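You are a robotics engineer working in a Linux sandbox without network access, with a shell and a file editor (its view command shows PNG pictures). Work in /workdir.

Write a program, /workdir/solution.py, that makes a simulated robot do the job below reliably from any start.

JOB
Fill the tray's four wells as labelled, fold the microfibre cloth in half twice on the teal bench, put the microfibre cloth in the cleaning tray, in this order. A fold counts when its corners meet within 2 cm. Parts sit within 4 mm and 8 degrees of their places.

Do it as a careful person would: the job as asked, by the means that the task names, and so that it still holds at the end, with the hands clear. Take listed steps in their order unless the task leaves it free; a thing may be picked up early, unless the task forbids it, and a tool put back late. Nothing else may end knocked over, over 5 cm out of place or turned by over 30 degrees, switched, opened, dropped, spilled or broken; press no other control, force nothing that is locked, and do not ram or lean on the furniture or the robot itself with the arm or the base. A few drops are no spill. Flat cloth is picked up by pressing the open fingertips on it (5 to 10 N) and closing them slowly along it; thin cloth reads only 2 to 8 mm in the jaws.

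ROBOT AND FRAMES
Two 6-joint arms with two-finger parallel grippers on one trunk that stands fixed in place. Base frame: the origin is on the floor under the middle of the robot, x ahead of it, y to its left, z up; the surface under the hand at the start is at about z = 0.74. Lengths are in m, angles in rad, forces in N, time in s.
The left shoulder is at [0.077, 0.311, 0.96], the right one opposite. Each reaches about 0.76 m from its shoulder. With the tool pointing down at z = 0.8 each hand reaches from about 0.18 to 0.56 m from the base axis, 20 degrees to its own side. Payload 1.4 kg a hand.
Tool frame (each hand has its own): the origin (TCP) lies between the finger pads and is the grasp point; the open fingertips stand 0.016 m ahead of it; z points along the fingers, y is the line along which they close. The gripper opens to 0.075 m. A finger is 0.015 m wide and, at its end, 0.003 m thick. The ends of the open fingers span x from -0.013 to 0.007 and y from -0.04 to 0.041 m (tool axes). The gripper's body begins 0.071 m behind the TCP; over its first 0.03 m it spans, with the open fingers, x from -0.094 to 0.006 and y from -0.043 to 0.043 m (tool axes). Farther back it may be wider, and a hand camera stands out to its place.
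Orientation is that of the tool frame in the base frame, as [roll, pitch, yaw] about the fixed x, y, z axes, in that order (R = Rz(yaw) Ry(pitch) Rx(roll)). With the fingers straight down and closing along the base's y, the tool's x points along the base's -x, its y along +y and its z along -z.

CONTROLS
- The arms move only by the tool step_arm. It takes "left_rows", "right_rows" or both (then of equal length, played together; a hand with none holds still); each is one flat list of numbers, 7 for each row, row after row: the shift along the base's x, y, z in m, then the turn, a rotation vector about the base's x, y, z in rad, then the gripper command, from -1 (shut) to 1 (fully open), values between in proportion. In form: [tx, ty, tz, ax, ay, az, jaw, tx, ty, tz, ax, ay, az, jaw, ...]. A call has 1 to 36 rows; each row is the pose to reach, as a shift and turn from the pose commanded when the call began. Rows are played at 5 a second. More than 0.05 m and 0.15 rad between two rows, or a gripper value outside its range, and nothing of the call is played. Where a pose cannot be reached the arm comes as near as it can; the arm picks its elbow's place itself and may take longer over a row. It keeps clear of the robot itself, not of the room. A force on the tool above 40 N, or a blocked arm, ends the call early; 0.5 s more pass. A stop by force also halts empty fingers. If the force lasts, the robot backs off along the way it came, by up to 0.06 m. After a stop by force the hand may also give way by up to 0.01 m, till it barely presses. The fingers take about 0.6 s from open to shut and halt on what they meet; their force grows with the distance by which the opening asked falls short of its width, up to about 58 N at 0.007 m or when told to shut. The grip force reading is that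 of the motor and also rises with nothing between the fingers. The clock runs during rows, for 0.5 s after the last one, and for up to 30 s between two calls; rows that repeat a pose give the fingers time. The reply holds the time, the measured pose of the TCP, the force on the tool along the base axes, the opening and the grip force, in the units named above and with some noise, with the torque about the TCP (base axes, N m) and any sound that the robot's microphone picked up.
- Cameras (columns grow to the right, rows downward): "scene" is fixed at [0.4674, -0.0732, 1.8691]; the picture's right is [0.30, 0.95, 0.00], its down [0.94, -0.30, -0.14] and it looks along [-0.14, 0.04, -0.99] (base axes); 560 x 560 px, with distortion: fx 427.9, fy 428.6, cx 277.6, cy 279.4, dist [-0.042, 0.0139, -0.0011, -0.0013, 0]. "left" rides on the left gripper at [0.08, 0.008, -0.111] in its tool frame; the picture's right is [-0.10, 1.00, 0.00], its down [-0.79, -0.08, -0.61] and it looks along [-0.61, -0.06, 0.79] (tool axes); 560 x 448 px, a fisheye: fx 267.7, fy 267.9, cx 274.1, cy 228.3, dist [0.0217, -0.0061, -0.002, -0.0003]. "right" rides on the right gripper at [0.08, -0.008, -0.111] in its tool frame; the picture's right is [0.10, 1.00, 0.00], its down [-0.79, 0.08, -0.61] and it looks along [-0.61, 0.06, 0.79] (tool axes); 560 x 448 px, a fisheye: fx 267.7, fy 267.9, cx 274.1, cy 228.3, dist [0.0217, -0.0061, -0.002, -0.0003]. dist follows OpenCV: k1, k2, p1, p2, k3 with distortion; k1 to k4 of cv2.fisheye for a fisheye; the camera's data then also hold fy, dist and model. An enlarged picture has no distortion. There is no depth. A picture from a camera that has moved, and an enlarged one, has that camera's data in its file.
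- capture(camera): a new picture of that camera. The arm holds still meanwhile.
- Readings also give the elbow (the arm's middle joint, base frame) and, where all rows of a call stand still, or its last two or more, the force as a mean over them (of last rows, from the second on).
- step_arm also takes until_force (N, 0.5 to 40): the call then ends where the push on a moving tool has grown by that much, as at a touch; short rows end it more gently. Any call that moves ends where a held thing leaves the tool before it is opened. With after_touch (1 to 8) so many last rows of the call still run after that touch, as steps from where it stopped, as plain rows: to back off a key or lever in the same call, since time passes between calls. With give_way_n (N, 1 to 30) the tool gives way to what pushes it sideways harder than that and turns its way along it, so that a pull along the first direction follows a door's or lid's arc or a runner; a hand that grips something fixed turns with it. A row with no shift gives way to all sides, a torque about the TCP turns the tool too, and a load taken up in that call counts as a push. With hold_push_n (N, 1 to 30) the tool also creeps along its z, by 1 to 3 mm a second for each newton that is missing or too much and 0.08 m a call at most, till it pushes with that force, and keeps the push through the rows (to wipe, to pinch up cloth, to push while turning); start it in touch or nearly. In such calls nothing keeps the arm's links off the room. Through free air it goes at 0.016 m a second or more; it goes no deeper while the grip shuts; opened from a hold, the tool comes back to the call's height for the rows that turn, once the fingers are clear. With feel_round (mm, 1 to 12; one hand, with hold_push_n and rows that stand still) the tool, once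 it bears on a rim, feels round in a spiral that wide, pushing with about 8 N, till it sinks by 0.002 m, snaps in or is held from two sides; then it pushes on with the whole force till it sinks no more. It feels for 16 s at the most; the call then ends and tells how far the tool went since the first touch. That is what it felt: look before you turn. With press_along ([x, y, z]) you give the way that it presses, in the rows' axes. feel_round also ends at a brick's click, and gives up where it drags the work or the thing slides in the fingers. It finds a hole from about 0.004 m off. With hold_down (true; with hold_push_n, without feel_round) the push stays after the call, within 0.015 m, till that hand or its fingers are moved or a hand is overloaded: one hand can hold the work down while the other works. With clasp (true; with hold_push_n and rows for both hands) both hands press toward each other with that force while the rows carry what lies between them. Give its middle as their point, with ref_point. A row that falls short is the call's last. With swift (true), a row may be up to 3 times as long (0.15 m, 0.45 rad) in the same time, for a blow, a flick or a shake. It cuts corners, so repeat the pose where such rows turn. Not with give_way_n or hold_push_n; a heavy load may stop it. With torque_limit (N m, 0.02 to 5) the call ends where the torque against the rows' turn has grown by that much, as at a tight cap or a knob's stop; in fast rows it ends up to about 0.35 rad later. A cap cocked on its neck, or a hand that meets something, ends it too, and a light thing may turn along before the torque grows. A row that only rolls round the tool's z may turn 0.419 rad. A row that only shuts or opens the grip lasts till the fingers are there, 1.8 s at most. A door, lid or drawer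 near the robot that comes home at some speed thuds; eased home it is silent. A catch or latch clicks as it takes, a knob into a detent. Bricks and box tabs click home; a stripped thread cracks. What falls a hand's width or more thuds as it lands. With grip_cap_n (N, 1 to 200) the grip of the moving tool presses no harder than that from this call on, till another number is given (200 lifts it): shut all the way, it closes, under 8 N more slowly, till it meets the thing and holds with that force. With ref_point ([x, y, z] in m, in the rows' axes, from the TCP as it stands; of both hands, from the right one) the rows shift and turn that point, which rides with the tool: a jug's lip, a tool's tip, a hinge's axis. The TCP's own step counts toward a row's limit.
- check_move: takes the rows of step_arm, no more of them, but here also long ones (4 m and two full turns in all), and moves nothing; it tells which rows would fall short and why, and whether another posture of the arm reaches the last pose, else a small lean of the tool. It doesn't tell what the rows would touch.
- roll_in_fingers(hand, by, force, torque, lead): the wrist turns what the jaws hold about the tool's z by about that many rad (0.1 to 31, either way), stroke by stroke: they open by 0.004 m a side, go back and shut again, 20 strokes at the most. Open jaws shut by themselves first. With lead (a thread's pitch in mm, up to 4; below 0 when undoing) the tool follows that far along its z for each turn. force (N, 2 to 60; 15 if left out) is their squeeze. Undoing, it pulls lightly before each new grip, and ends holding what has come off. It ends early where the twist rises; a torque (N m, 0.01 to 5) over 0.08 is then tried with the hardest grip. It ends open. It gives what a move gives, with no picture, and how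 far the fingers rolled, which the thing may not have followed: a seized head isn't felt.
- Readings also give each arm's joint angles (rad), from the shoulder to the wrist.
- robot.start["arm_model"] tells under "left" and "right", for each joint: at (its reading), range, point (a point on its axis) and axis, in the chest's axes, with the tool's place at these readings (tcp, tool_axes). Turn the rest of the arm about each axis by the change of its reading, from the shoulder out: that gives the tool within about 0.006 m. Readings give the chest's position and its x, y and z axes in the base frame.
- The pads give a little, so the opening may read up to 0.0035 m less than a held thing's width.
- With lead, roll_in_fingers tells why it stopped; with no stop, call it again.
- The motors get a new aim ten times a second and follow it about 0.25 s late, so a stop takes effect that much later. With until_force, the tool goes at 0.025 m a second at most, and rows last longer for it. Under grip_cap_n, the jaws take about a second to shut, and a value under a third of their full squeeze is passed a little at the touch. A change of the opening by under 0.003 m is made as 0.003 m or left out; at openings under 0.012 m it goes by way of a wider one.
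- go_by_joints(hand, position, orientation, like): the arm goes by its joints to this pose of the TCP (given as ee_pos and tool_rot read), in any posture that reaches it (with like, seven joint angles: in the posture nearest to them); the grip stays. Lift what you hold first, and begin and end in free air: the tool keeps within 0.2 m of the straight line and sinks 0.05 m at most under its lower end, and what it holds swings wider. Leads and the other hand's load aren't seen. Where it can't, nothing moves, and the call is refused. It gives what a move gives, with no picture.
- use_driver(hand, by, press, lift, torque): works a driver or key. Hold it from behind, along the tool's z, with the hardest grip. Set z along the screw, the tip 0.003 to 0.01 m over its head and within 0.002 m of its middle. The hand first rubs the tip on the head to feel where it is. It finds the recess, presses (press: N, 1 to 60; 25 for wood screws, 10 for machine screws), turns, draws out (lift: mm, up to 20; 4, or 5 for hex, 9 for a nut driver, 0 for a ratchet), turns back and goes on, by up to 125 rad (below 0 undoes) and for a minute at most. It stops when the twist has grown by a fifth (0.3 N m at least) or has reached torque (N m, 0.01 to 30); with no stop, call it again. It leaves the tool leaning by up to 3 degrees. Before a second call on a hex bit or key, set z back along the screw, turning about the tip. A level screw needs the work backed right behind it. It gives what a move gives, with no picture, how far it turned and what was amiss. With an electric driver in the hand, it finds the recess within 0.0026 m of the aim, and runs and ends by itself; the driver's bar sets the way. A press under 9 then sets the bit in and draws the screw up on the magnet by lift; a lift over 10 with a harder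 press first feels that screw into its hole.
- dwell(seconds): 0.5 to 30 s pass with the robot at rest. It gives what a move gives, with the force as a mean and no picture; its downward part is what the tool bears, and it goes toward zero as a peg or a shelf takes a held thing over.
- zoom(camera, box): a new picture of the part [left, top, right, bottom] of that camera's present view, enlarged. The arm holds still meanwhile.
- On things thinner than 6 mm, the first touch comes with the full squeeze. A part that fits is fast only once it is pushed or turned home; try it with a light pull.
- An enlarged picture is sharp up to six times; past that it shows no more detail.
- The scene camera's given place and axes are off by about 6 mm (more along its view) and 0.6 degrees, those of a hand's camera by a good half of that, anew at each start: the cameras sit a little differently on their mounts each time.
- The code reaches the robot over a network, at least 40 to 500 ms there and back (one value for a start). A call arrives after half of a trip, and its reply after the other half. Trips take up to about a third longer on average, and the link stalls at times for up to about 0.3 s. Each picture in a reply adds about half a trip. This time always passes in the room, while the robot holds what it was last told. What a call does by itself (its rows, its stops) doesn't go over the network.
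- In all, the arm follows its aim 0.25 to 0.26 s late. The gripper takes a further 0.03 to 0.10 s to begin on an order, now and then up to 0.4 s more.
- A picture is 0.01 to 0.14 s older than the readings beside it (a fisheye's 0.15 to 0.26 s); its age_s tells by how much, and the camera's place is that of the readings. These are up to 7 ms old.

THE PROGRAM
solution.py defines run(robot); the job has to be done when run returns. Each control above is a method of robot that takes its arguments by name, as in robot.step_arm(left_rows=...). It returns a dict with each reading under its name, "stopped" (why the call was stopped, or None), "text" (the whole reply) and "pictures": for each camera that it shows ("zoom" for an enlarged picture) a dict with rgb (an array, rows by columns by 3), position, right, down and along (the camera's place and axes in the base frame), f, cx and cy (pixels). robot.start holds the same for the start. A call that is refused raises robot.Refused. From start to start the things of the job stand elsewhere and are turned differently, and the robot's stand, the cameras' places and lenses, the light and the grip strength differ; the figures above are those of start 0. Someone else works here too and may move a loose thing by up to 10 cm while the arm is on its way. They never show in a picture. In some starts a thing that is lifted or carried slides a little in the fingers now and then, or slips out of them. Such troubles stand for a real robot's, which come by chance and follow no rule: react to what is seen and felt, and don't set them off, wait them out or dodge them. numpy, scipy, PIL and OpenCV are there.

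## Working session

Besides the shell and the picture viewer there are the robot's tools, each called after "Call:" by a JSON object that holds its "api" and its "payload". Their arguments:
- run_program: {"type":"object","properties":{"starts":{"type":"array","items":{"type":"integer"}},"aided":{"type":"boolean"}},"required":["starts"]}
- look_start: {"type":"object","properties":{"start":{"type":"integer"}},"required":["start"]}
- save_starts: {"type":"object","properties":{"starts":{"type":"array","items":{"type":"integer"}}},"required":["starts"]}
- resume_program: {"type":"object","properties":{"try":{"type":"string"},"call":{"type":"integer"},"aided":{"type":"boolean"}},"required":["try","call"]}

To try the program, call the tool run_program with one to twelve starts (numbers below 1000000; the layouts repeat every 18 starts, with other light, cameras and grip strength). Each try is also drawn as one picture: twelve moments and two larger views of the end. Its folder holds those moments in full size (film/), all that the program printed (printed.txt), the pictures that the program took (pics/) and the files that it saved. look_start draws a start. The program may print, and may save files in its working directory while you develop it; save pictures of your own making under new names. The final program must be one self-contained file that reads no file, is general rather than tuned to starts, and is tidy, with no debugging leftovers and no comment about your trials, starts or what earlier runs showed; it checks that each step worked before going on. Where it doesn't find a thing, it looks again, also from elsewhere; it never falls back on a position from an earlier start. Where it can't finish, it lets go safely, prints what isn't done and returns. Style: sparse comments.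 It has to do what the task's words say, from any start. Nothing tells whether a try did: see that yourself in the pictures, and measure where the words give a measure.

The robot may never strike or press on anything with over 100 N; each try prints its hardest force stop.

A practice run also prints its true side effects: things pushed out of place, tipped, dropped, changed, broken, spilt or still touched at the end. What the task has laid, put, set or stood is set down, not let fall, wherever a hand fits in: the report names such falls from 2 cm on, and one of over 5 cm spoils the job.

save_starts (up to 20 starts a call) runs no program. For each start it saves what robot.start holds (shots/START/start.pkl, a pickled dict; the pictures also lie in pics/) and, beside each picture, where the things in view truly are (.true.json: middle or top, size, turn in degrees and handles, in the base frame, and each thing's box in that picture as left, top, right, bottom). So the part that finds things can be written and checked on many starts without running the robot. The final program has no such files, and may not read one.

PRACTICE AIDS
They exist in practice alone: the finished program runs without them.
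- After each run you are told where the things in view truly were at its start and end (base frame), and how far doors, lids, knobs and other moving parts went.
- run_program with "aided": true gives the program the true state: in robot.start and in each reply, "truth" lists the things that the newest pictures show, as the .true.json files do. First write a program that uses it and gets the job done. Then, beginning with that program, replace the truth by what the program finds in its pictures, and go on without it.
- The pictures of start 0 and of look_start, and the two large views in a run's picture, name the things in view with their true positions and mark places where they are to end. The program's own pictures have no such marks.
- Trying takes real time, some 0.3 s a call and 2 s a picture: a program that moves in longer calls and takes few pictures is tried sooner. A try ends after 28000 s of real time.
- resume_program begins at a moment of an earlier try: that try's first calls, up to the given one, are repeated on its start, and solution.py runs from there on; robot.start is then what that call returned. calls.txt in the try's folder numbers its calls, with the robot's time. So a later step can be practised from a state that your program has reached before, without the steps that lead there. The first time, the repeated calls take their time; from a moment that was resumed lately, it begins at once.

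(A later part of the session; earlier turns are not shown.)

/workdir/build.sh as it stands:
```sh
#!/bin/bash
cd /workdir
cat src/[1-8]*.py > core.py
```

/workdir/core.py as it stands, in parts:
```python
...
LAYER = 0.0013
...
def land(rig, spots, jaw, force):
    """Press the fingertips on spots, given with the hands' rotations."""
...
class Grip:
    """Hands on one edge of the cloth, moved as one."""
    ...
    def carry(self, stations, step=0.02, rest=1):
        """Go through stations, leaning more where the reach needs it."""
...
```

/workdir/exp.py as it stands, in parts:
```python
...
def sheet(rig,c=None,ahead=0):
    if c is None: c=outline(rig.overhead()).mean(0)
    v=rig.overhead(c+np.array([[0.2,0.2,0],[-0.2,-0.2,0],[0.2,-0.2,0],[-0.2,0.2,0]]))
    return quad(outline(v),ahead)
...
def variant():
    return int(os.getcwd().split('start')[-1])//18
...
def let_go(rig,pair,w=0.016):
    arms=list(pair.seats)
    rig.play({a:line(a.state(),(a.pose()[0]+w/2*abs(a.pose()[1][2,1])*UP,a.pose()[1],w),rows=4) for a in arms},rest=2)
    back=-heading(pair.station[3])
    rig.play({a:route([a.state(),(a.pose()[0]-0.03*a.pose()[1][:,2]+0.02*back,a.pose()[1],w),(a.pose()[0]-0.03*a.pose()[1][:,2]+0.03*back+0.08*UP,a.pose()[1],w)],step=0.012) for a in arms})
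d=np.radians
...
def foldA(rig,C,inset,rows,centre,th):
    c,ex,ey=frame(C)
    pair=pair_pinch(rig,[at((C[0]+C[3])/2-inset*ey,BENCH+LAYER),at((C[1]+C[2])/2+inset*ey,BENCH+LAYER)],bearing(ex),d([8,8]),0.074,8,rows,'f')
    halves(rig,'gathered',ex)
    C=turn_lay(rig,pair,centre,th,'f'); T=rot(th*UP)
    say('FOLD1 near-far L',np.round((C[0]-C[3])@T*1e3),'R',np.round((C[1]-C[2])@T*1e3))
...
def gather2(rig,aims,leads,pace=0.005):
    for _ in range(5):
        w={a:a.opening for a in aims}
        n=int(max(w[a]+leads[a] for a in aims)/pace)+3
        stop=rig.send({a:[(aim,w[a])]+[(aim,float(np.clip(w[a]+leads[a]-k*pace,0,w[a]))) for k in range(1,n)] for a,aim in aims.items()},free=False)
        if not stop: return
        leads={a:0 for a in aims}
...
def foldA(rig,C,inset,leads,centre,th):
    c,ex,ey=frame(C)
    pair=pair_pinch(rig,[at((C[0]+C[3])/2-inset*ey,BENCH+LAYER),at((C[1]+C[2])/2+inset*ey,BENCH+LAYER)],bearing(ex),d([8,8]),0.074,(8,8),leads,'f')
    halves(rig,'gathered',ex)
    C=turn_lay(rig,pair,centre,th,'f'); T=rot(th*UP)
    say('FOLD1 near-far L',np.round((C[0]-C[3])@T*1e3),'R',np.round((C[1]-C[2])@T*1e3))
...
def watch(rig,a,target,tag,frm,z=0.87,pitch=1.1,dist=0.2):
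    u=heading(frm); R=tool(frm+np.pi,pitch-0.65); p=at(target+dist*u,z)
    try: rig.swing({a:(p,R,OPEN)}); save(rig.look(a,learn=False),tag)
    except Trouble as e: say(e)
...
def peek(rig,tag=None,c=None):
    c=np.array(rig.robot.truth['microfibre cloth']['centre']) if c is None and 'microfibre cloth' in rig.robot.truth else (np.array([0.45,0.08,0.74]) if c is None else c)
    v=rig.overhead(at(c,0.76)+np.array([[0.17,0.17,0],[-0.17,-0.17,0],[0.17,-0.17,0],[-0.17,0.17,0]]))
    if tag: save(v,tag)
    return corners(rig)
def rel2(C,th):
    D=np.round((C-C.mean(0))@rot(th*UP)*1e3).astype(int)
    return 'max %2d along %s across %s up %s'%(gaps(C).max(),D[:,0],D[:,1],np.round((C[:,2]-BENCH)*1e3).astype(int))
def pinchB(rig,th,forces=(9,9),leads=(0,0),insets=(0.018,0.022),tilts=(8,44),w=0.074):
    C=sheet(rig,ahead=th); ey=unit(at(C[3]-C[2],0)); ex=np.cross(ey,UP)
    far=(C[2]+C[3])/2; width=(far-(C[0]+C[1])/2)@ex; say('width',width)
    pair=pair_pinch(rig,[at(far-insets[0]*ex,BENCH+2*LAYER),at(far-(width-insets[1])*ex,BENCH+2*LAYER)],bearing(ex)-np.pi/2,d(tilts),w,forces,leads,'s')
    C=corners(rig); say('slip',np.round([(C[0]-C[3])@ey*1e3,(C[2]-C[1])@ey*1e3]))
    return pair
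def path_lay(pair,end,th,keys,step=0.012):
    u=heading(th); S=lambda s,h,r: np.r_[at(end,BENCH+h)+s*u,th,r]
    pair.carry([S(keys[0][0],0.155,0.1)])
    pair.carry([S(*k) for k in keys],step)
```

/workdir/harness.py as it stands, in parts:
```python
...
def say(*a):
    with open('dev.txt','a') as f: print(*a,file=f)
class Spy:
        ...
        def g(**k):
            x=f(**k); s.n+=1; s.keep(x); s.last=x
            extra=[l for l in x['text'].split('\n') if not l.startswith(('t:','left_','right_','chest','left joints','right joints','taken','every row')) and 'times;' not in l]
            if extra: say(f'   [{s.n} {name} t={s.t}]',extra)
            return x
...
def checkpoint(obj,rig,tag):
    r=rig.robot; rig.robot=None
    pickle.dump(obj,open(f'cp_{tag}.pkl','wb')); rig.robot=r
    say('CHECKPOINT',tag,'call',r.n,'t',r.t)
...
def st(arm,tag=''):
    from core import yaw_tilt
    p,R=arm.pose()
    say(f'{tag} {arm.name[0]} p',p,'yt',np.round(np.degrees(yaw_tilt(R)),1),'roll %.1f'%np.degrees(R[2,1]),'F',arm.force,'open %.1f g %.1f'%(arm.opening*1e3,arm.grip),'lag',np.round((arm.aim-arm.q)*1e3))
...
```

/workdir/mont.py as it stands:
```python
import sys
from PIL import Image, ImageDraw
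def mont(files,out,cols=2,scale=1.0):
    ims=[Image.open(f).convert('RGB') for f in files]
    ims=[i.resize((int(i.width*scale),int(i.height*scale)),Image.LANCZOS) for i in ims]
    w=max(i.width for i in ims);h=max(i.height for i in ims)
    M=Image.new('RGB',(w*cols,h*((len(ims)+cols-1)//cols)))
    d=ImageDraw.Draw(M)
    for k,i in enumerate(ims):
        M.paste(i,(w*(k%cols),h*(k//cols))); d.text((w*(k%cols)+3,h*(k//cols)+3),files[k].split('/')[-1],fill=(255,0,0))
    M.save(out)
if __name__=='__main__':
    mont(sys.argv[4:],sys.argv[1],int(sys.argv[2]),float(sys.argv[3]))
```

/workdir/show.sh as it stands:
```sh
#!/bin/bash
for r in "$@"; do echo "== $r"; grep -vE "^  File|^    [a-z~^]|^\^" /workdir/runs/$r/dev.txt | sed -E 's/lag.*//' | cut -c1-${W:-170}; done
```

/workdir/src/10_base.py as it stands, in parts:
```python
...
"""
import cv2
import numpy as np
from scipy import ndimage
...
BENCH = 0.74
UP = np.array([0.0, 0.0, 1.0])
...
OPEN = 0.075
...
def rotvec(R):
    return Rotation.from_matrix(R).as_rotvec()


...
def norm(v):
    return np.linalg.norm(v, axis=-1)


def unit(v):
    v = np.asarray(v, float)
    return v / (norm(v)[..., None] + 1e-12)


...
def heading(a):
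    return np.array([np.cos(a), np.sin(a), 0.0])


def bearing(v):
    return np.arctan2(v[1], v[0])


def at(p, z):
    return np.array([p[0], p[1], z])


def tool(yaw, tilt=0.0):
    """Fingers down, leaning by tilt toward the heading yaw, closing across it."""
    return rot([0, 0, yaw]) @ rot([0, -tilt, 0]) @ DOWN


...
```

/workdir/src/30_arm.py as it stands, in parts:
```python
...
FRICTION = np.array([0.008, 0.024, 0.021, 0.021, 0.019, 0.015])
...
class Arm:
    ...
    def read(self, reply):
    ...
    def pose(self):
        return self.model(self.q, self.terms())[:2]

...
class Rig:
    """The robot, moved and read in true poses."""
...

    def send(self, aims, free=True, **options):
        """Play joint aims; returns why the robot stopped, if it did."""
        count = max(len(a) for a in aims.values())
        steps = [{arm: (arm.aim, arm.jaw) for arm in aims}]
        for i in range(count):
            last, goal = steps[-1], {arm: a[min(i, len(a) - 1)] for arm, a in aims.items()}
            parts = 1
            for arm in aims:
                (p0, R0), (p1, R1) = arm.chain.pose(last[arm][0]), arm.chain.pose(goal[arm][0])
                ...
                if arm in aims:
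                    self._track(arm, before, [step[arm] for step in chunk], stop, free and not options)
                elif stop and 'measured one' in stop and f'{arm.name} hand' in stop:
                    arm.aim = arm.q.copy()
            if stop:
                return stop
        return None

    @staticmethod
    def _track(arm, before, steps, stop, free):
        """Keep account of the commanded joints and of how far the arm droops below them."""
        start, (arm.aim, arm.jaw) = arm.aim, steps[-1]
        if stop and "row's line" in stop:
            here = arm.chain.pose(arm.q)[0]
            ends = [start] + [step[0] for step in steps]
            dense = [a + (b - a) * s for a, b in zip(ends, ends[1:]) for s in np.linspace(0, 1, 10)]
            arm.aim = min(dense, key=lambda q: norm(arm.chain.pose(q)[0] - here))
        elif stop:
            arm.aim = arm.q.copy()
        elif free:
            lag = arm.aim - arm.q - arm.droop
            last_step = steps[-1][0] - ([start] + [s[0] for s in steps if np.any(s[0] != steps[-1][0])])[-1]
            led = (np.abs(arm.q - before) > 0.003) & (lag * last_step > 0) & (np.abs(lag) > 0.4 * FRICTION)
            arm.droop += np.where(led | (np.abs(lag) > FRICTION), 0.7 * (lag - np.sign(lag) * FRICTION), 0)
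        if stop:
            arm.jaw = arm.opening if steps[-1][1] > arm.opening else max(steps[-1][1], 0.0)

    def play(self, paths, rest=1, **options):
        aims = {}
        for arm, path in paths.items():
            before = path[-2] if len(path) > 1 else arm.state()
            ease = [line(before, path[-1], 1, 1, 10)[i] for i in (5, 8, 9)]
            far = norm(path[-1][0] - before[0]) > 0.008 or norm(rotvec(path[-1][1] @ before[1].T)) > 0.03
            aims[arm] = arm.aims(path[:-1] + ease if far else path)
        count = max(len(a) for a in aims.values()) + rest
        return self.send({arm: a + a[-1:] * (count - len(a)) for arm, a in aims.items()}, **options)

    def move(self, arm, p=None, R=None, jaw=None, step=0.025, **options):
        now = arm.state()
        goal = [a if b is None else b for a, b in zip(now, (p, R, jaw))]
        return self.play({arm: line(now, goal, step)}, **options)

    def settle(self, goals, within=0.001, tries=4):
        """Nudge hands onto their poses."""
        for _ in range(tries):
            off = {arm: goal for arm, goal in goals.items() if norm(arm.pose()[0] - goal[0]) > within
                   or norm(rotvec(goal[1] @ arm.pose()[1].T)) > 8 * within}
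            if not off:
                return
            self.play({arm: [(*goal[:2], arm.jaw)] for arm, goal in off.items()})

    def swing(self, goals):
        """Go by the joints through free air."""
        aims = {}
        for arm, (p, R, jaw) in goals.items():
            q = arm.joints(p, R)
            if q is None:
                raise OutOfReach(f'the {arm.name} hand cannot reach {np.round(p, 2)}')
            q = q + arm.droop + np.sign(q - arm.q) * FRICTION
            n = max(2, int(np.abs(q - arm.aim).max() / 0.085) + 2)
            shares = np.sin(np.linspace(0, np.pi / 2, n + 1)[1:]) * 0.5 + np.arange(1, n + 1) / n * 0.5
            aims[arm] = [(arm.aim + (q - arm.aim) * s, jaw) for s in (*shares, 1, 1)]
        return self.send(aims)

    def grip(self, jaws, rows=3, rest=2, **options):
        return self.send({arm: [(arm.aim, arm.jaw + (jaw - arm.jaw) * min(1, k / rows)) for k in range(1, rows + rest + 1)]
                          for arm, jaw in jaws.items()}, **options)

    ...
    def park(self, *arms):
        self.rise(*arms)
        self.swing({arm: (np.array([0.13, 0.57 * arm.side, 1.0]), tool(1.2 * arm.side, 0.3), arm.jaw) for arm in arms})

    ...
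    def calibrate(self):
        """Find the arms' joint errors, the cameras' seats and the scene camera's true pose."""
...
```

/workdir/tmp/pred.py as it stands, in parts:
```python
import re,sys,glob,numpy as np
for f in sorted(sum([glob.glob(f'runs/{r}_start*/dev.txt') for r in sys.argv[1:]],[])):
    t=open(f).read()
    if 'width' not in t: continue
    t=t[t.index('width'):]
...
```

View /workdir/tmp/m.png

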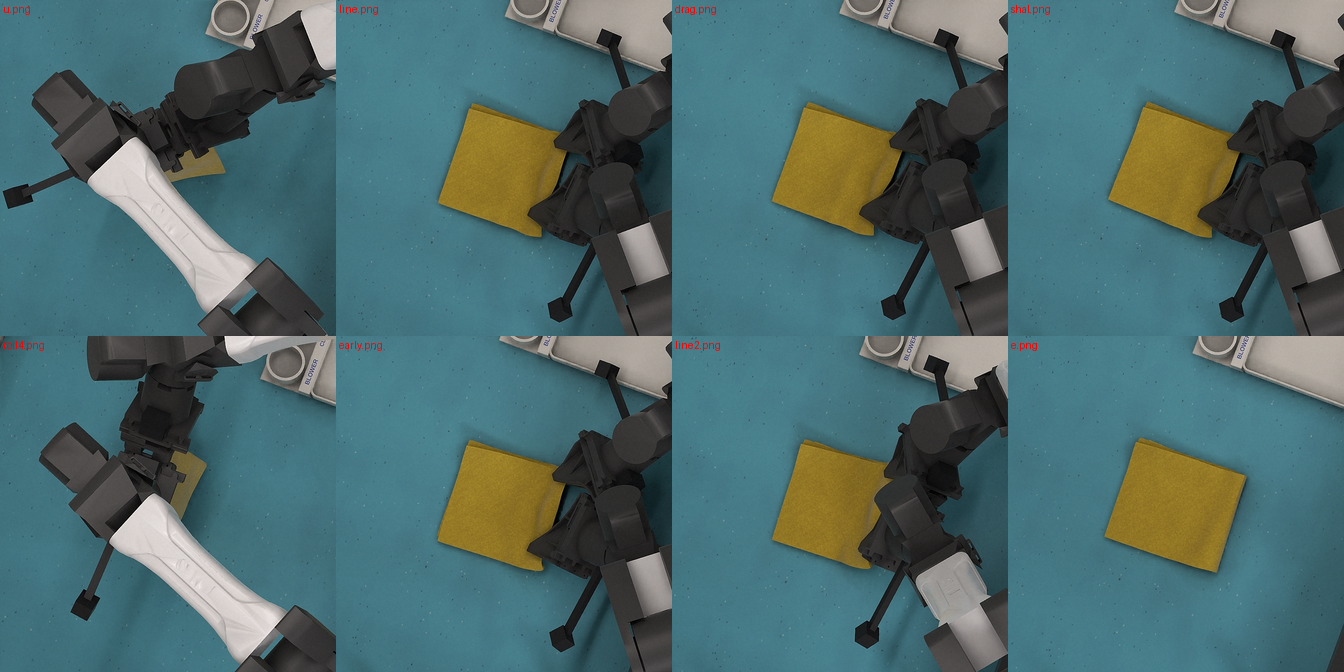

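```bash
cd /workdir; W=200 ./show.sh 033_start62 034_start11 035_start80 | grep -E "==|press|off|shut|^sp|^sg" | cut -c1-150; cd runs/033_start62; python ../../mont.py /workdir/tmp/m.png 3 0.75 sp.png sg.png sgl.png sgr.png u.png line.png
```

```text
== 033_start62
press l p [0.4874 0.1006 0.7603] yt [-135.1    8.2] roll -0.2 F [-5.1  2.9 10. ] open 73.3 g 0.1 
   off [-0.7 -2.   1.4]
press r p [0.4137 0.0288 0.7579] yt [45.1 44.5] roll 0.2 F [-2.4 -0.9 14.3] open 74.5 g 0.6 
   off [-1.7 -1.6 -0.7]
sp [[391, 231, 741], [616, 5, 741], [616, 5, 743], [392, 229, 743]] top 0.756
shut l p [0.4948 0.0964 0.7605] yt [-134.4    8.4] roll 1.4 F [-0.5  2.4 10.3] open 4.2 g 39.8 
shut r p [0.4187 0.0264 0.7576] yt [44.1 45.5] roll -0.4 F [-2.2 -0.8 12.1] open 4.6 g 36.9 
sg [[420, 211, 741], [604, 28, 741], [603, 27, 743], [430, 207, 742]] top 0.772
== 034_start11
press l p [0.4887 0.1017 0.7572] yt [-134.7    8.2] roll -0.0 F [ 1.1 -0.7 11.2] open 74.2 g 0.1 
   off [ 0.  -1.3 -1.7]
press r p [0.414  0.0297 0.7546] yt [46.  43.3] roll 0.5 F [-1.9  0.3  9.2] open 74.2 g 0.1 
   off [-2.4 -2.7 -4.1]
sp [[392, 231, 741], [618, 8, 741], [619, 8, 743], [394, 230, 743]] top 0.758
shut l p [0.4941 0.1059 0.7569] yt [-134.2    7.3] roll 0.4 F [2.3 1.5 9.9] open 4.3 g 15.2 
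shut r p [0.4169 0.0296 0.7552] yt [46.3 44. ] roll 0.8 F [-4.2 -3.8 10.3] open 6.1 g 11.7 
sg [[417, 214, 741], [600, 35, 741], [601, 36, 742], [423, 211, 743]] top 0.772
== 035_start80
press l p [0.4879 0.1027 0.7594] yt [-135.5    7.6] roll -0.6 F [-0.8  1.3 14.2] open 73.9 g 0.1 
   off [-2.2 -0.4  0.5]
press r p [0.4166 0.029  0.7584] yt [44.9 43.8] roll 0.5 F [-5.7 -5.2 11.7] open 74.2 g 0.0 
   off [ 0.2 -0.9 -0.3]
sp [[394, 231, 741], [617, 5, 741], [617, 5, 743], [394, 229, 743]] top 0.755
shut l p [0.4961 0.1038 0.7593] yt [-135.2    5.8] roll 0.5 F [ 2.6 -0.1 15.1] open 3.8 g 55.2 
shut r p [0.4203 0.0309 0.7585] yt [45.3 44.6] roll 0.2 F [-4.2 -3.3 10.6] open 11.8 g 51.4 
sg [[422, 215, 741], [599, 30, 741], [600, 30, 743], [431, 212, 742]] top 0.773
```

View /workdir/tmp/m.png

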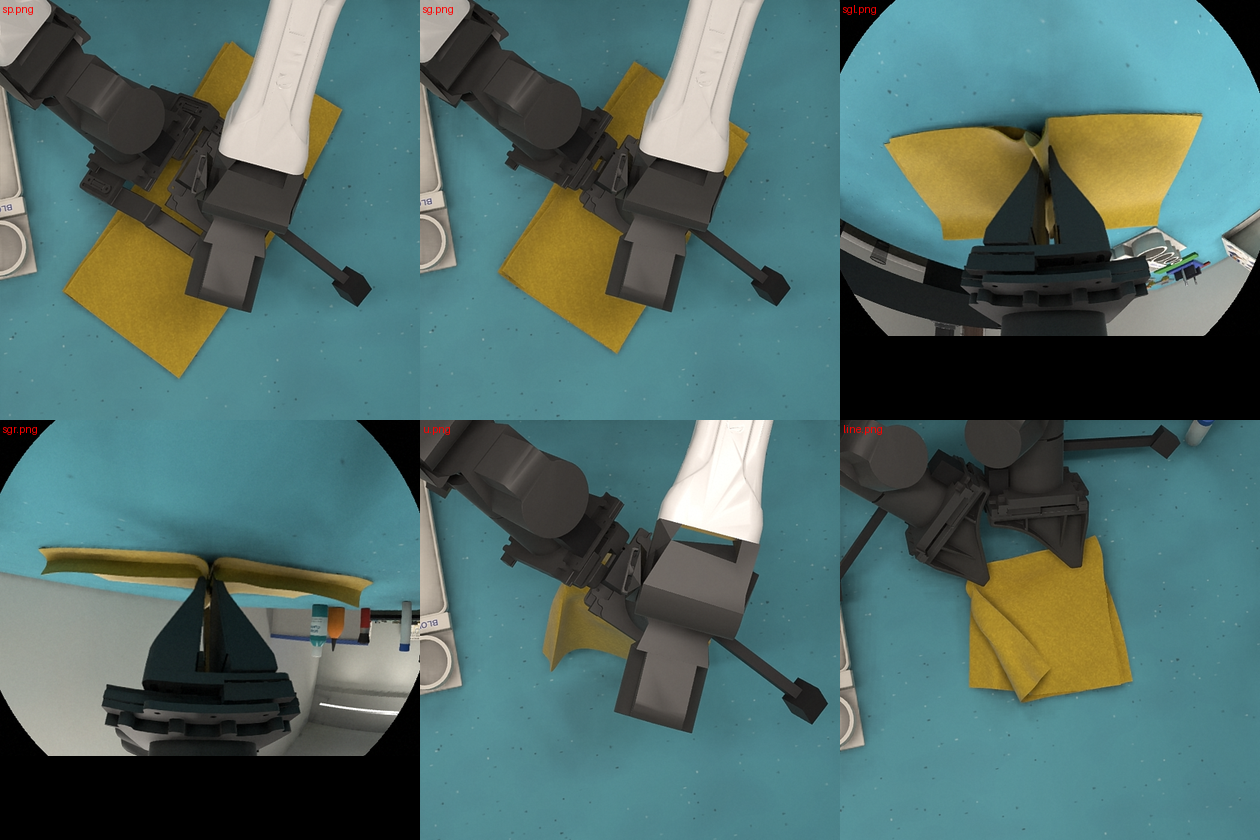

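```bash
cd /workdir; grep -h "out of reach" runs/034_start11/dev.txt | sed -n 2p; sed -n 1,60p runs/034_start11/calls.txt | cut -c1-220 | sed -n 28,38p; grep -rh "check_move" runs/*/dev.txt | head -3 | cut -c1-400; grep -l check_move runs/*/calls.txt | head
```

```text
   [34 step_arm t=160.9] ['left hand out of reach, approached as far as the arm can: row 1 (row 1: the arm would meet the other arm; short by 0.027 m and 0.052 rad)', 'right hand out of reach, approached as far as the arm can: row 1 (row 1: the arm would meet the other arm; short by 0.025 m and 0.035 rad)']
28 28.2 s step_arm
29 28.2 s capture
30 28.4 s capture
31 29.7 s step_arm
32 35.3 s step_arm
33 35.4 s capture
34 35.5 s zoom
35 40.2 s step_arm
36 44.8 s step_arm
37 46.8 s step_arm
38 47.8 s step_arm
runs/002_start0/calls.txt
runs/015_start1/calls.txt
```

```bash
cd /workdir; grep -h -i -A3 "check" runs/002_start0/printed.txt runs/015_start1/printed.txt runs/015_start1/dev.txt 2>/dev/null | cut -c1-420 | head -20; tail -22 runs/034_start11/calls.txt | tr '\n' ';'
```

```text
88 141.8 s zoom;89 145.2 s step_arm;90 147.2 s step_arm;91 153.4 s step_arm;92 153.5 s zoom;93 156.9 s step_arm;94 158.9 s step_arm;95 159.9 s step_arm;96 159.9 s zoom;97 160.9 s step_arm;98 161.8 s step_arm;99 169.3 s step_arm;100 169.4 s zoom;101 172.9 s step_arm;102 175.0 s step_arm;103 179.4 s step_arm;104 179.5 s zoom;105 181.3 s step_arm;106 184.8 s step_arm;107 186.6 s step_arm;108 193.6 s step_arm;109 193.6 s zoom;
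```

```bash
cd /workdir; python - <<'EOF'
s=open('src/30_arm.py').read()
old=s[s.index("    def send(self, aims"):s.index("    @staticmethod\n    def _track")]
new='''    @staticmethod
    def _steps(aims):
        """Rows of joint aims, split until each is short enough for the robot."""
        def split(a, b):
            for arm in aims:
                (p0, R0), (p1, R1) = arm.chain.pose(a[arm][0]), arm.chain.pose(b[arm][0])
                if norm(p1 - p0) > 0.047 or norm(rotvec(R1 @ R0.T)) > 0.143:
                    middle = {arm: ((a[arm][0] + b[arm][0]) / 2, b[arm][1]) for arm in aims}
                    return split(a, middle) + split(middle, b)
            return [b]

        steps = [{arm: (arm.aim, arm.jaw) for arm in aims}]
        for i in range(max(len(a) for a in aims.values())):
            steps += split(steps[-1], {arm: a[min(i, len(a) - 1)] for arm, a in aims.items()})
        return steps[1:]

    @staticmethod
    def _rows(steps):
        rows = {}
        for arm in steps[0]:
            p0, R0 = arm.chain.pose(arm.aim)
            poses = [(*arm.chain.pose(step[arm][0]), step[arm][1]) for step in steps]
            rows[arm.name + '_rows'] = [float(v) for p, R, jaw in poses for v in
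                                        (*(p - p0), *rotvec(R @ R0.T), np.clip(2 * jaw / OPEN - 1, -1, 1))]
        return rows

    def send(self, aims, free=True, **options):
        """Play joint aims; returns why the robot stopped, if it did."""
        steps = self._steps(aims)
        for chunk in np.array_split(np.array(steps), -(-len(steps) // 36)):
            reply = self.robot.step_arm(**self._rows(chunk), **options)
            stop = reply['stopped']
            short = dict(re.findall(r'(left|right) hand out of reach[^:]*: rows? (\\d+)', reply['text']))
            for arm in self.arms:
                before = arm.q
                arm.read(reply)
                if arm in aims and short and not stop:
                    arm.aim, arm.jaw = chunk[min(map(int, short.values())) - 1][arm]
                    if arm.name in short:
                        arm.aim = arm.q + arm.droop + np.clip(arm.aim - arm.q - arm.droop, -FRICTION, FRICTION)
                elif arm in aims:
                    self._track(arm, before, [step[arm] for step in chunk], stop, free and not options)
                elif stop and 'measured one' in stop and f'{arm.name} hand' in stop:
                    arm.aim = arm.q.copy()
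            if stop or short:
                return stop or 'out of reach'
        return None

'''
s=s.replace(old,new); open('src/30_arm.py','w').write(s)
s=open('src/10_base.py').read()
s=s.replace('"""\nimport cv2','"""\nimport re\n\nimport cv2'); open('src/10_base.py','w').write(s)
EOF
./build.sh
cat >> exp.py <<'EOF'
def turn_lay(rig,pair,centre,th,tag,roll=0.8,hang=0.13):
    m=pair.station; u=heading(th)
    pair.carry([np.r_[m[:3]+0.15*UP,m[3],0]],0.015)
    path_lay(pair,centre-0.058*u,th,[(0.16,0.135,0.1),(0.1,0.1,0.35),(0,0.012,0.8)])
    let_go(rig,pair,0.03); rig.park(*pair.seats); return peek(rig,tag+'e')
def first(robot):
    rig=Rig(Spy(robot)); rig.calibrate(); rig.park(*rig.arms)
    C=sheet(rig); foldA(rig,C,0.022,(0,0.015),np.array([0.47,0.09,0]),d(46)); checkpoint(rig,rig,'f1')
    return rig
def two_handed(rig,insets,tilts=(8,44)):
    pair=pinchB(rig,d(46),insets=insets,tilts=tilts); checkpoint(pair,rig,'g2')
    m=pair.station; pair.carry([np.r_[m[:3]+0.15*UP,m[3],0]],0.015); say('hang',rel2(peek(rig,'u'),m[3]))
    path_lay(pair,np.array([0.355,0.09,0]),0,[(0.195,0.135,0.1),(0.15,0.112,0.28),(0,0.012,0.8)]); say('laid',rel2(peek(rig,'l'),0))
    let_go(rig,pair,0.036); rig.park(*rig.arms); say('END',rel2(peek(rig,'e'),0)); checkpoint(rig,rig,'f2')
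def one_handed(rig,share,tilt=25):
    Rr=rig.right; th=d(46); w=0.074
    C=sheet(rig,ahead=th); ey=unit(at(C[3]-C[2],0)); ex=np.cross(ey,UP)
    far=(C[2]+C[3])/2; width=(far-(C[0]+C[1])/2)@ex
    G={Rr:(at(far-share*width*ex,BENCH+2*LAYER),tool(bearing(ex),d(tilt)))}
    rig.swing({a:(at(g[0],0.84),g[1],w) for a,g in G.items()})
    aims=land(rig,G,w,10); gather2(rig,aims,{Rr:0}); rig.grip({Rr:0},1,2,free=False); st(Rr,'shut')
    C=peek(rig,'sg'); say('slip',np.round([(C[0]-C[3])@ey*1e3,(C[2]-C[1])@ey*1e3]))
    pair=Grip(rig,[Rr],bearing(ex)-np.pi/2); checkpoint(pair,rig,'g2'); m=pair.station
    pair.carry([np.r_[m[:3]+0.16*UP,m[3],0]],0.015); say('hang',rel2(peek(rig,'u'),m[3]))
    watch(rig,rig.left,m[:3],'w0',d(120),z=0.84,pitch=1.55); rig.park(rig.left)
    t2=d(-10)
    path_lay(pair,np.array([0.34,0.07,0]),t2,[(0.23,0.15,0.1),(0.16,0.115,0.28),(0,0.012,0.8)]); say('laid',rel2(peek(rig,'l'),t2))
    let_go(rig,pair,0.036); rig.park(Rr); say('END',rel2(peek(rig,'e'),t2)); checkpoint(rig,rig,'f2')
EOF
cat > solution.py <<'EOF'
import sys; sys.path.insert(0,'/workdir')
from exp import *
@guarded
def run(robot):
    rig=first(robot); v=variant()%10
    if v==7: two_handed(rig,(0.012,0.012))
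    if v==8: two_handed(rig,(0.012,0.022))
    if v==9: one_handed(rig,0.4,32)
EOF
python -c "print([l+18*v for v in (7,8,9) for l in (4,8,10,11)])"
```

```text
[130, 134, 136, 137, 148, 152, 154, 155, 166, 170, 172, 173]
```

Call:
{"api": "run_program", "payload": {"starts": [130,134,136,137,148,152,154,155,166,172,173], "aided": true}}

```text
start 130: the program ran to its end; ended at 109 s after 56 calls; force stops 0; side effects: none; picture: runs/036_start130/film.png
truly, at the start (base frame, m): air blower middle [0.396, 0.413, 0.792], turned -144.0 degrees; screen cleaner middle [0.246, 0.412, 0.794], turned 70.0 degrees; dust brush middle [0.322, 0.306, 0.781], turned 153.0 degrees; swab tube middle [0.263, 0.275, 0.779], turned -58.0 degrees; microfibre cloth middle [0.447, 0.114, 0.742], its own corners [[0.288, 0.27, 0.741], [0.288, -0.043, 0.741], [0.607, -0.039, 0.741], [0.604, 0.266, 0.741]], 98% lying open; teal bench top [0.498, -0.225, 0.74], turned -90.0 degrees; tray top [0.313, -0.215, 0.744], turned -90.0 degrees; cleaning tray middle [0.35, -0.215, 0.754], turned -90.0 degrees
truly, at the end (base frame, m): air blower middle [0.396, 0.413, 0.792], turned -144.0 degrees; screen cleaner middle [0.246, 0.412, 0.794], turned 70.0 degrees; dust brush middle [0.322, 0.306, 0.781], turned 153.0 degrees; swab tube middle [0.263, 0.275, 0.779], turned -58.0 degrees; microfibre cloth middle [0.473, 0.088, 0.743], its own corners [[0.409, 0.249, 0.741], [0.634, 0.024, 0.741], [0.635, 0.023, 0.743], [0.413, 0.247, 0.743]], 48% lying open; teal bench top [0.498, -0.225, 0.74], turned -90.0 degrees; tray top [0.313, -0.215, 0.744], turned -90.0 degrees; bridge bar middle [0.214, -0.615, 0.745], turned -90.0 degrees; thumb nut middle [0.27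, -0.615, 0.747], turned 0.0 degrees; white phone middle [0.283, -0.49, 0.745], turned -90.0 degrees; thumb nut middle [0.328, -0.615, 0.747], turned 0.0 degrees; pressure plate middle [0.283, -0.74, 0.748], turned -90.0 degrees; green pad middle [0.423, -0.45, 0.744], turned 0.0 degrees; red pad middle [0.423, -0.78, 0.744], turned 0.0 degrees

start 134: the program ran to its end; ended at 99 s after 58 calls; force stops 0; side effects: none; picture: runs/036_start134/film.png
truly, at the start (base frame, m): air blower middle [0.382, 0.44, 0.792], turned 157.0 degrees; screen cleaner middle [0.41, 0.37, 0.794], turned 46.0 degrees; dust brush middle [0.308, 0.456, 0.781], turned 148.0 degrees; swab tube middle [0.241, 0.297, 0.779], turned -90.0 degrees; microfibre cloth middle [0.428, 0.105, 0.742], its own corners [[0.246, 0.233, 0.741], [0.296, -0.075, 0.741], [0.61, -0.02, 0.741], [0.558, 0.281, 0.741]], 99% lying open; teal bench top [0.498, -0.225, 0.74], turned -90.0 degrees; tray top [0.313, -0.215, 0.744], turned -90.0 degrees; cleaning tray middle [0.35, -0.215, 0.754], turned -90.0 degrees
truly, at the end (base frame, m): air blower middle [0.382, 0.44, 0.792], turned 157.0 degrees; screen cleaner middle [0.41, 0.37, 0.794], turned 46.0 degrees; dust brush middle [0.308, 0.456, 0.781], turned 148.0 degrees; swab tube middle [0.241, 0.297, 0.779], turned -90.0 degrees; microfibre cloth middle [0.468, 0.09, 0.743], its own corners [[0.407, 0.253, 0.741], [0.625, 0.02, 0.741], [0.627, 0.021, 0.743], [0.41, 0.251, 0.743]], 47% lying open; teal bench top [0.498, -0.225, 0.74], turned -90.0 degrees; tray top [0.313, -0.215, 0.744], turned -90.0 degrees; bridge bar middle [0.214, -0.615, 0.745], turned -90.0 degrees; thumb nut middle [0.27, -0.615, 0.747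], turned 0.0 degrees; white phone middle [0.283, -0.49, 0.745], turned -90.0 degrees; thumb nut middle [0.328, -0.615, 0.747], turned 0.0 degrees; pressure plate middle [0.283, -0.74, 0.748], turned -90.0 degrees; green pad middle [0.423, -0.45, 0.744], turned 0.0 degrees; red pad middle [0.423, -0.78, 0.744], turned 0.0 degrees

start 136: the program ran to its end; ended at 173 s after 84 calls; force stops 0; side effects: none; picture: runs/036_start136/film.png
truly, at the start (base frame, m): air blower middle [0.205, 0.399, 0.792], turned -126.0 degrees; screen cleaner middle [0.426, 0.351, 0.794], turned -79.0 degrees; dust brush middle [0.328, 0.337, 0.781], turned 8.0 degrees; swab tube middle [0.248, 0.232, 0.779], turned -112.0 degrees; microfibre cloth middle [0.441, 0.057, 0.742], its own corners [[0.249, 0.17, 0.741], [0.324, -0.133, 0.741], [0.633, -0.053, 0.741], [0.557, 0.242, 0.741]], 99% lying open; teal bench top [0.498, -0.275, 0.74], turned -90.0 degrees; tray top [0.313, -0.265, 0.744], turned -90.0 degrees; cleaning tray middle [0.35, -0.265, 0.754], turned -90.0 degrees
truly, at the end (base frame, m): air blower middle [0.205, 0.399, 0.792], turned -126.0 degrees; screen cleaner middle [0.426, 0.351, 0.794], turned -79.0 degrees; dust brush middle [0.328, 0.337, 0.781], turned 8.0 degrees; swab tube middle [0.248, 0.232, 0.779], turned -112.0 degrees; microfibre cloth middle [0.41, 0.088, 0.746], its own corners [[0.499, 0.15, 0.742], [0.499, 0.143, 0.746], [0.485, 0.161, 0.744], [0.478, 0.163, 0.743]], 27% lying open; teal bench top [0.498, -0.275, 0.74], turned -90.0 degrees; tray top [0.313, -0.265, 0.744], turned -90.0 degrees; bridge bar middle [0.214, -0.665, 0.745], turned -90.0 degrees; white phone middle [0.283, -0.54, 0.745],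 turned -90.0 degrees; thumb nut middle [0.27, -0.665, 0.747], turned 0.0 degrees; thumb nut middle [0.328, -0.665, 0.747], turned 0.0 degrees; pressure plate middle [0.283, -0.79, 0.748], turned -90.0 degrees; green pad middle [0.423, -0.5, 0.744], turned 0.0 degrees

start 137: the program ran to its end; ended at 173 s after 82 calls; force stops 0; side effects: none; picture: runs/036_start137/film.png
truly, at the start (base frame, m): air blower middle [0.444, 0.444, 0.792], turned -100.0 degrees; screen cleaner middle [0.265, 0.491, 0.794], turned -112.0 degrees; dust brush middle [0.248, 0.429, 0.781], turned -83.0 degrees; swab tube middle [0.235, 0.329, 0.779], turned -120.0 degrees; microfibre cloth middle [0.398, 0.103, 0.742], its own corners [[0.239, 0.259, 0.741], [0.239, -0.054, 0.741], [0.558, -0.049, 0.741], [0.554, 0.256, 0.741]], 96% lying open; teal bench top [0.498, -0.225, 0.74], turned -90.0 degrees; tray top [0.313, -0.215, 0.744], turned -90.0 degrees; cleaning tray middle [0.35, -0.215, 0.754], turned -90.0 degrees
truly, at the end (base frame, m): air blower middle [0.444, 0.444, 0.792], turned -100.0 degrees; screen cleaner middle [0.265, 0.491, 0.794], turned -112.0 degrees; dust brush middle [0.248, 0.429, 0.781], turned -83.0 degrees; swab tube middle [0.235, 0.329, 0.779], turned -120.0 degrees; microfibre cloth middle [0.406, 0.093, 0.746], its own corners [[0.493, 0.156, 0.742], [0.492, 0.153, 0.744], [0.483, 0.168, 0.745], [0.47, 0.171, 0.741]], 26% lying open; teal bench top [0.498, -0.225, 0.74], turned -90.0 degrees; tray top [0.313, -0.215, 0.744], turned -90.0 degrees; bridge bar middle [0.214, -0.615, 0.745], turned -90.0 degrees; thumb nut middle [0.27, -0.615, 0.747], turned 0.0 degrees; white phone middle [0.283, -0.49, 0.745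], turned -90.0 degrees; thumb nut middle [0.328, -0.615, 0.747], turned 0.0 degrees; pressure plate middle [0.283, -0.74, 0.748], turned -90.0 degrees; green pad middle [0.423, -0.45, 0.744], turned 0.0 degrees; red pad middle [0.423, -0.78, 0.744], turned 0.0 degrees

start 148: the program ran to its end; ended at 100 s after 59 calls; force stops 0; side effects: none; picture: runs/036_start148/film.png
truly, at the start (base frame, m): air blower middle [0.396, 0.413, 0.792], turned -144.0 degrees; screen cleaner middle [0.246, 0.412, 0.794], turned 70.0 degrees; dust brush middle [0.322, 0.306, 0.781], turned 153.0 degrees; swab tube middle [0.263, 0.275, 0.779], turned -58.0 degrees; microfibre cloth middle [0.447, 0.114, 0.742], its own corners [[0.288, 0.27, 0.741], [0.288, -0.043, 0.741], [0.607, -0.039, 0.741], [0.604, 0.266, 0.741]], 98% lying open; teal bench top [0.498, -0.225, 0.74], turned -90.0 degrees; tray top [0.313, -0.215, 0.744], turned -90.0 degrees; cleaning tray middle [0.35, -0.215, 0.754], turned -90.0 degrees
truly, at the end (base frame, m): air blower middle [0.396, 0.413, 0.792], turned -144.0 degrees; screen cleaner middle [0.246, 0.412, 0.794], turned 70.0 degrees; dust brush middle [0.322, 0.306, 0.781], turned 153.0 degrees; swab tube middle [0.263, 0.275, 0.779], turned -58.0 degrees; microfibre cloth middle [0.466, 0.084, 0.744], its own corners [[0.406, 0.248, 0.741], [0.624, 0.015, 0.741], [0.629, 0.018, 0.743], [0.408, 0.244, 0.743]], 49% lying open; teal bench top [0.498, -0.225, 0.74], turned -90.0 degrees; tray top [0.313, -0.215, 0.744], turned -90.0 degrees; bridge bar middle [0.214, -0.615, 0.745], turned -90.0 degrees; thumb nut middle [0.27, -0.615, 0.747], turned 0.0 degrees; white phone middle [0.283, -0.49, 0.745],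 turned -90.0 degrees; thumb nut middle [0.328, -0.615, 0.747], turned 0.0 degrees; pressure plate middle [0.283, -0.74, 0.748], turned -90.0 degrees; green pad middle [0.423, -0.45, 0.744], turned 0.0 degrees; red pad middle [0.423, -0.78, 0.744], turned 0.0 degrees

start 152: the program ran to its end; ended at 112 s after 58 calls; force stops 0; side effects: none; picture: runs/036_start152/film.png
truly, at the start (base frame, m): air blower middle [0.382, 0.44, 0.792], turned 157.0 degrees; screen cleaner middle [0.41, 0.37, 0.794], turned 46.0 degrees; dust brush middle [0.308, 0.456, 0.781], turned 148.0 degrees; swab tube middle [0.241, 0.297, 0.779], turned -90.0 degrees; microfibre cloth middle [0.428, 0.105, 0.742], its own corners [[0.246, 0.233, 0.741], [0.296, -0.075, 0.741], [0.61, -0.02, 0.741], [0.558, 0.281, 0.741]], 99% lying open; teal bench top [0.498, -0.225, 0.74], turned -90.0 degrees; tray top [0.313, -0.215, 0.744], turned -90.0 degrees; cleaning tray middle [0.35, -0.215, 0.754], turned -90.0 degrees
truly, at the end (base frame, m): air blower middle [0.382, 0.44, 0.792], turned 157.0 degrees; screen cleaner middle [0.41, 0.37, 0.794], turned 46.0 degrees; dust brush middle [0.308, 0.456, 0.781], turned 148.0 degrees; swab tube middle [0.241, 0.297, 0.779], turned -90.0 degrees; microfibre cloth middle [0.467, 0.09, 0.742], its own corners [[0.404, 0.252, 0.741], [0.629, 0.028, 0.741], [0.63, 0.027, 0.743], [0.406, 0.25, 0.743]], 47% lying open; teal bench top [0.498, -0.225, 0.74], turned -90.0 degrees; tray top [0.313, -0.215, 0.744], turned -90.0 degrees; bridge bar middle [0.214, -0.615, 0.745], turned -90.0 degrees; thumb nut middle [0.27, -0.615, 0.747], turned 0.0 degrees; white phone middle [0.283, -0.49, 0.745], turned -90.0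 degrees; thumb nut middle [0.328, -0.615, 0.747], turned 0.0 degrees; pressure plate middle [0.283, -0.74, 0.748], turned -90.0 degrees; green pad middle [0.423, -0.45, 0.744], turned 0.0 degrees; red pad middle [0.423, -0.78, 0.744], turned 0.0 degrees

start 154: the program ran to its end; ended at 156 s after 81 calls; force stops 0; side effects: none; picture: runs/036_start154/film.png
truly, at the start (base frame, m): air blower middle [0.205, 0.399, 0.792], turned -126.0 degrees; screen cleaner middle [0.426, 0.351, 0.794], turned -79.0 degrees; dust brush middle [0.328, 0.337, 0.781], turned 8.0 degrees; swab tube middle [0.248, 0.232, 0.779], turned -112.0 degrees; microfibre cloth middle [0.441, 0.057, 0.742], its own corners [[0.249, 0.17, 0.741], [0.324, -0.133, 0.741], [0.633, -0.053, 0.741], [0.557, 0.242, 0.741]], 99% lying open; teal bench top [0.498, -0.275, 0.74], turned -90.0 degrees; tray top [0.313, -0.265, 0.744], turned -90.0 degrees; cleaning tray middle [0.35, -0.265, 0.754], turned -90.0 degrees
truly, at the end (base frame, m): air blower middle [0.205, 0.399, 0.792], turned -126.0 degrees; screen cleaner middle [0.426, 0.351, 0.794], turned -79.0 degrees; dust brush middle [0.328, 0.337, 0.781], turned 8.0 degrees; swab tube middle [0.248, 0.232, 0.779], turned -112.0 degrees; microfibre cloth middle [0.408, 0.084, 0.747], its own corners [[0.496, 0.146, 0.742], [0.486, 0.149, 0.744], [0.485, 0.146, 0.746], [0.478, 0.157, 0.741]], 25% lying open; teal bench top [0.498, -0.275, 0.74], turned -90.0 degrees; tray top [0.313, -0.265, 0.744], turned -90.0 degrees; bridge bar middle [0.214, -0.665, 0.745], turned -90.0 degrees; white phone middle [0.283, -0.54, 0.745], turned -90.0 degrees; thumb nut middle [0.27, -0.665, 0.747], turned 0.0 degrees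; thumb nut middle [0.328, -0.665, 0.747], turned 0.0 degrees; pressure plate middle [0.283, -0.79, 0.748], turned -90.0 degrees; green pad middle [0.423, -0.5, 0.744], turned 0.0 degrees

start 155: the program ran to its end; ended at 103 s after 57 calls; force stops 0; side effects: none; picture: runs/036_start155/film.png
truly, at the start (base frame, m): air blower middle [0.444, 0.444, 0.792], turned -100.0 degrees; screen cleaner middle [0.265, 0.491, 0.794], turned -112.0 degrees; dust brush middle [0.248, 0.429, 0.781], turned -83.0 degrees; swab tube middle [0.235, 0.329, 0.779], turned -120.0 degrees; microfibre cloth middle [0.398, 0.103, 0.742], its own corners [[0.239, 0.259, 0.741], [0.239, -0.054, 0.741], [0.558, -0.049, 0.741], [0.554, 0.256, 0.741]], 96% lying open; teal bench top [0.498, -0.225, 0.74], turned -90.0 degrees; tray top [0.313, -0.215, 0.744], turned -90.0 degrees; cleaning tray middle [0.35, -0.215, 0.754], turned -90.0 degrees
truly, at the end (base frame, m): air blower middle [0.444, 0.444, 0.792], turned -100.0 degrees; screen cleaner middle [0.265, 0.491, 0.794], turned -112.0 degrees; dust brush middle [0.248, 0.429, 0.781], turned -83.0 degrees; swab tube middle [0.235, 0.329, 0.779], turned -120.0 degrees; microfibre cloth middle [0.466, 0.09, 0.742], its own corners [[0.405, 0.254, 0.741], [0.625, 0.024, 0.741], [0.627, 0.021, 0.743], [0.409, 0.251, 0.743]], 47% lying open; teal bench top [0.498, -0.225, 0.74], turned -90.0 degrees; tray top [0.313, -0.215, 0.744], turned -90.0 degrees; bridge bar middle [0.214, -0.615, 0.745], turned -90.0 degrees; thumb nut middle [0.27, -0.615, 0.747], turned 0.0 degrees; white phone middle [0.283, -0.49, 0.745], turned -90.0 degrees; thumb nut middle [0.328, -0.615, 0.747], turned 0.0 degrees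; pressure plate middle [0.283, -0.74, 0.748], turned -90.0 degrees; green pad middle [0.423, -0.45, 0.744], turned 0.0 degrees; red pad middle [0.423, -0.78, 0.744], turned 0.0 degrees

start 166: the program ran to its end; ended at 186 s after 81 calls; force stops 0; side effects: none; picture: runs/036_start166/film.png
truly, at the start (base frame, m): air blower middle [0.396, 0.413, 0.792], turned -144.0 degrees; screen cleaner middle [0.246, 0.412, 0.794], turned 70.0 degrees; dust brush middle [0.322, 0.306, 0.781], turned 153.0 degrees; swab tube middle [0.263, 0.275, 0.779], turned -58.0 degrees; microfibre cloth middle [0.447, 0.114, 0.742], its own corners [[0.288, 0.27, 0.741], [0.288, -0.043, 0.741], [0.607, -0.039, 0.741], [0.604, 0.266, 0.741]], 98% lying open; teal bench top [0.498, -0.225, 0.74], turned -90.0 degrees; tray top [0.313, -0.215, 0.744], turned -90.0 degrees; cleaning tray middle [0.35, -0.215, 0.754], turned -90.0 degrees
truly, at the end (base frame, m): air blower middle [0.396, 0.413, 0.792], turned -144.0 degrees; screen cleaner middle [0.246, 0.412, 0.794], turned 70.0 degrees; dust brush middle [0.322, 0.306, 0.781], turned 153.0 degrees; swab tube middle [0.263, 0.275, 0.779], turned -58.0 degrees; microfibre cloth middle [0.396, 0.053, 0.748], its own corners [[0.475, 0.13, 0.742], [0.477, 0.111, 0.744], [0.476, 0.124, 0.745], [0.467, 0.115, 0.741]], 26% lying open; teal bench top [0.498, -0.225, 0.74], turned -90.0 degrees; tray top [0.313, -0.215, 0.744], turned -90.0 degrees; bridge bar middle [0.214, -0.615, 0.745], turned -90.0 degrees; thumb nut middle [0.27, -0.615, 0.747], turned 0.0 degrees; white phone middle [0.283, -0.49, 0.745], turned -90.0 degrees; thumb nut middle [0.328, -0.615, 0.747], turned 0.0 degrees; pressure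 plate middle [0.283, -0.74, 0.748], turned -90.0 degrees; green pad middle [0.423, -0.45, 0.744], turned 0.0 degrees; red pad middle [0.423, -0.78, 0.744], turned 0.0 degrees

start 172: the program ran to its end; ended at 158 s after 79 calls; force stops 0; side effects: none; picture: runs/036_start172/film.png
truly, at the start (base frame, m): air blower middle [0.205, 0.399, 0.792], turned -126.0 degrees; screen cleaner middle [0.426, 0.351, 0.794], turned -79.0 degrees; dust brush middle [0.328, 0.337, 0.781], turned 8.0 degrees; swab tube middle [0.248, 0.232, 0.779], turned -112.0 degrees; microfibre cloth middle [0.441, 0.057, 0.742], its own corners [[0.249, 0.17, 0.741], [0.324, -0.133, 0.741], [0.633, -0.053, 0.741], [0.557, 0.242, 0.741]], 99% lying open; teal bench top [0.498, -0.275, 0.74], turned -90.0 degrees; tray top [0.313, -0.265, 0.744], turned -90.0 degrees; cleaning tray middle [0.35, -0.265, 0.754], turned -90.0 degrees
truly, at the end (base frame, m): air blower middle [0.205, 0.399, 0.792], turned -126.0 degrees; screen cleaner middle [0.426, 0.351, 0.794], turned -79.0 degrees; dust brush middle [0.328, 0.337, 0.781], turned 8.0 degrees; swab tube middle [0.248, 0.232, 0.779], turned -112.0 degrees; microfibre cloth middle [0.396, 0.052, 0.747], its own corners [[0.489, 0.119, 0.743], [0.483, 0.105, 0.744], [0.479, 0.116, 0.746], [0.477, 0.103, 0.741]], 25% lying open; teal bench top [0.498, -0.275, 0.74], turned -90.0 degrees; tray top [0.313, -0.265, 0.744], turned -90.0 degrees; bridge bar middle [0.214, -0.665, 0.745], turned -90.0 degrees; white phone middle [0.283, -0.54, 0.745], turned -90.0 degrees; thumb nut middle [0.27, -0.665, 0.747], turned 0.0 degrees; thumb nut middle [0.328, -0.665, 0.747], turned 0.0 degrees; pressure plate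 middle [0.283, -0.79, 0.748], turned -90.0 degrees; green pad middle [0.423, -0.5, 0.744], turned 0.0 degrees

start 173: the program ran to its end; ended at 185 s after 80 calls; force stops 0; side effects: none; picture: runs/036_start173/film.png
truly, at the start (base frame, m): air blower middle [0.444, 0.444, 0.792], turned -100.0 degrees; screen cleaner middle [0.265, 0.491, 0.794], turned -112.0 degrees; dust brush middle [0.248, 0.429, 0.781], turned -83.0 degrees; swab tube middle [0.235, 0.329, 0.779], turned -120.0 degrees; microfibre cloth middle [0.398, 0.103, 0.742], its own corners [[0.239, 0.259, 0.741], [0.239, -0.054, 0.741], [0.558, -0.049, 0.741], [0.554, 0.256, 0.741]], 96% lying open; teal bench top [0.498, -0.225, 0.74], turned -90.0 degrees; tray top [0.313, -0.215, 0.744], turned -90.0 degrees; cleaning tray middle [0.35, -0.215, 0.754], turned -90.0 degrees
truly, at the end (base frame, m): air blower middle [0.444, 0.444, 0.792], turned -100.0 degrees; screen cleaner middle [0.265, 0.491, 0.794], turned -112.0 degrees; dust brush middle [0.248, 0.429, 0.781], turned -83.0 degrees; swab tube middle [0.235, 0.329, 0.779], turned -120.0 degrees; microfibre cloth middle [0.402, 0.057, 0.748], its own corners [[0.495, 0.112, 0.741], [0.497, 0.111, 0.745], [0.477, 0.13, 0.741], [0.449, 0.109, 0.741]], 27% lying open; teal bench top [0.498, -0.225, 0.74], turned -90.0 degrees; tray top [0.313, -0.215, 0.744], turned -90.0 degrees; bridge bar middle [0.214, -0.615, 0.745], turned -90.0 degrees; thumb nut middle [0.27, -0.615, 0.747], turned 0.0 degrees; white phone middle [0.283, -0.49, 0.745], turned -90.0 degrees; thumb nut middle [0.328, -0.615, 0.747], turned 0.0 degrees; pressure plate middle [0.283, -0.74, 0.748], turned -90.0 degrees; green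 pad middle [0.423, -0.45, 0.744], turned 0.0 degrees; red pad middle [0.423, -0.78, 0.744], turned 0.0 degrees
```

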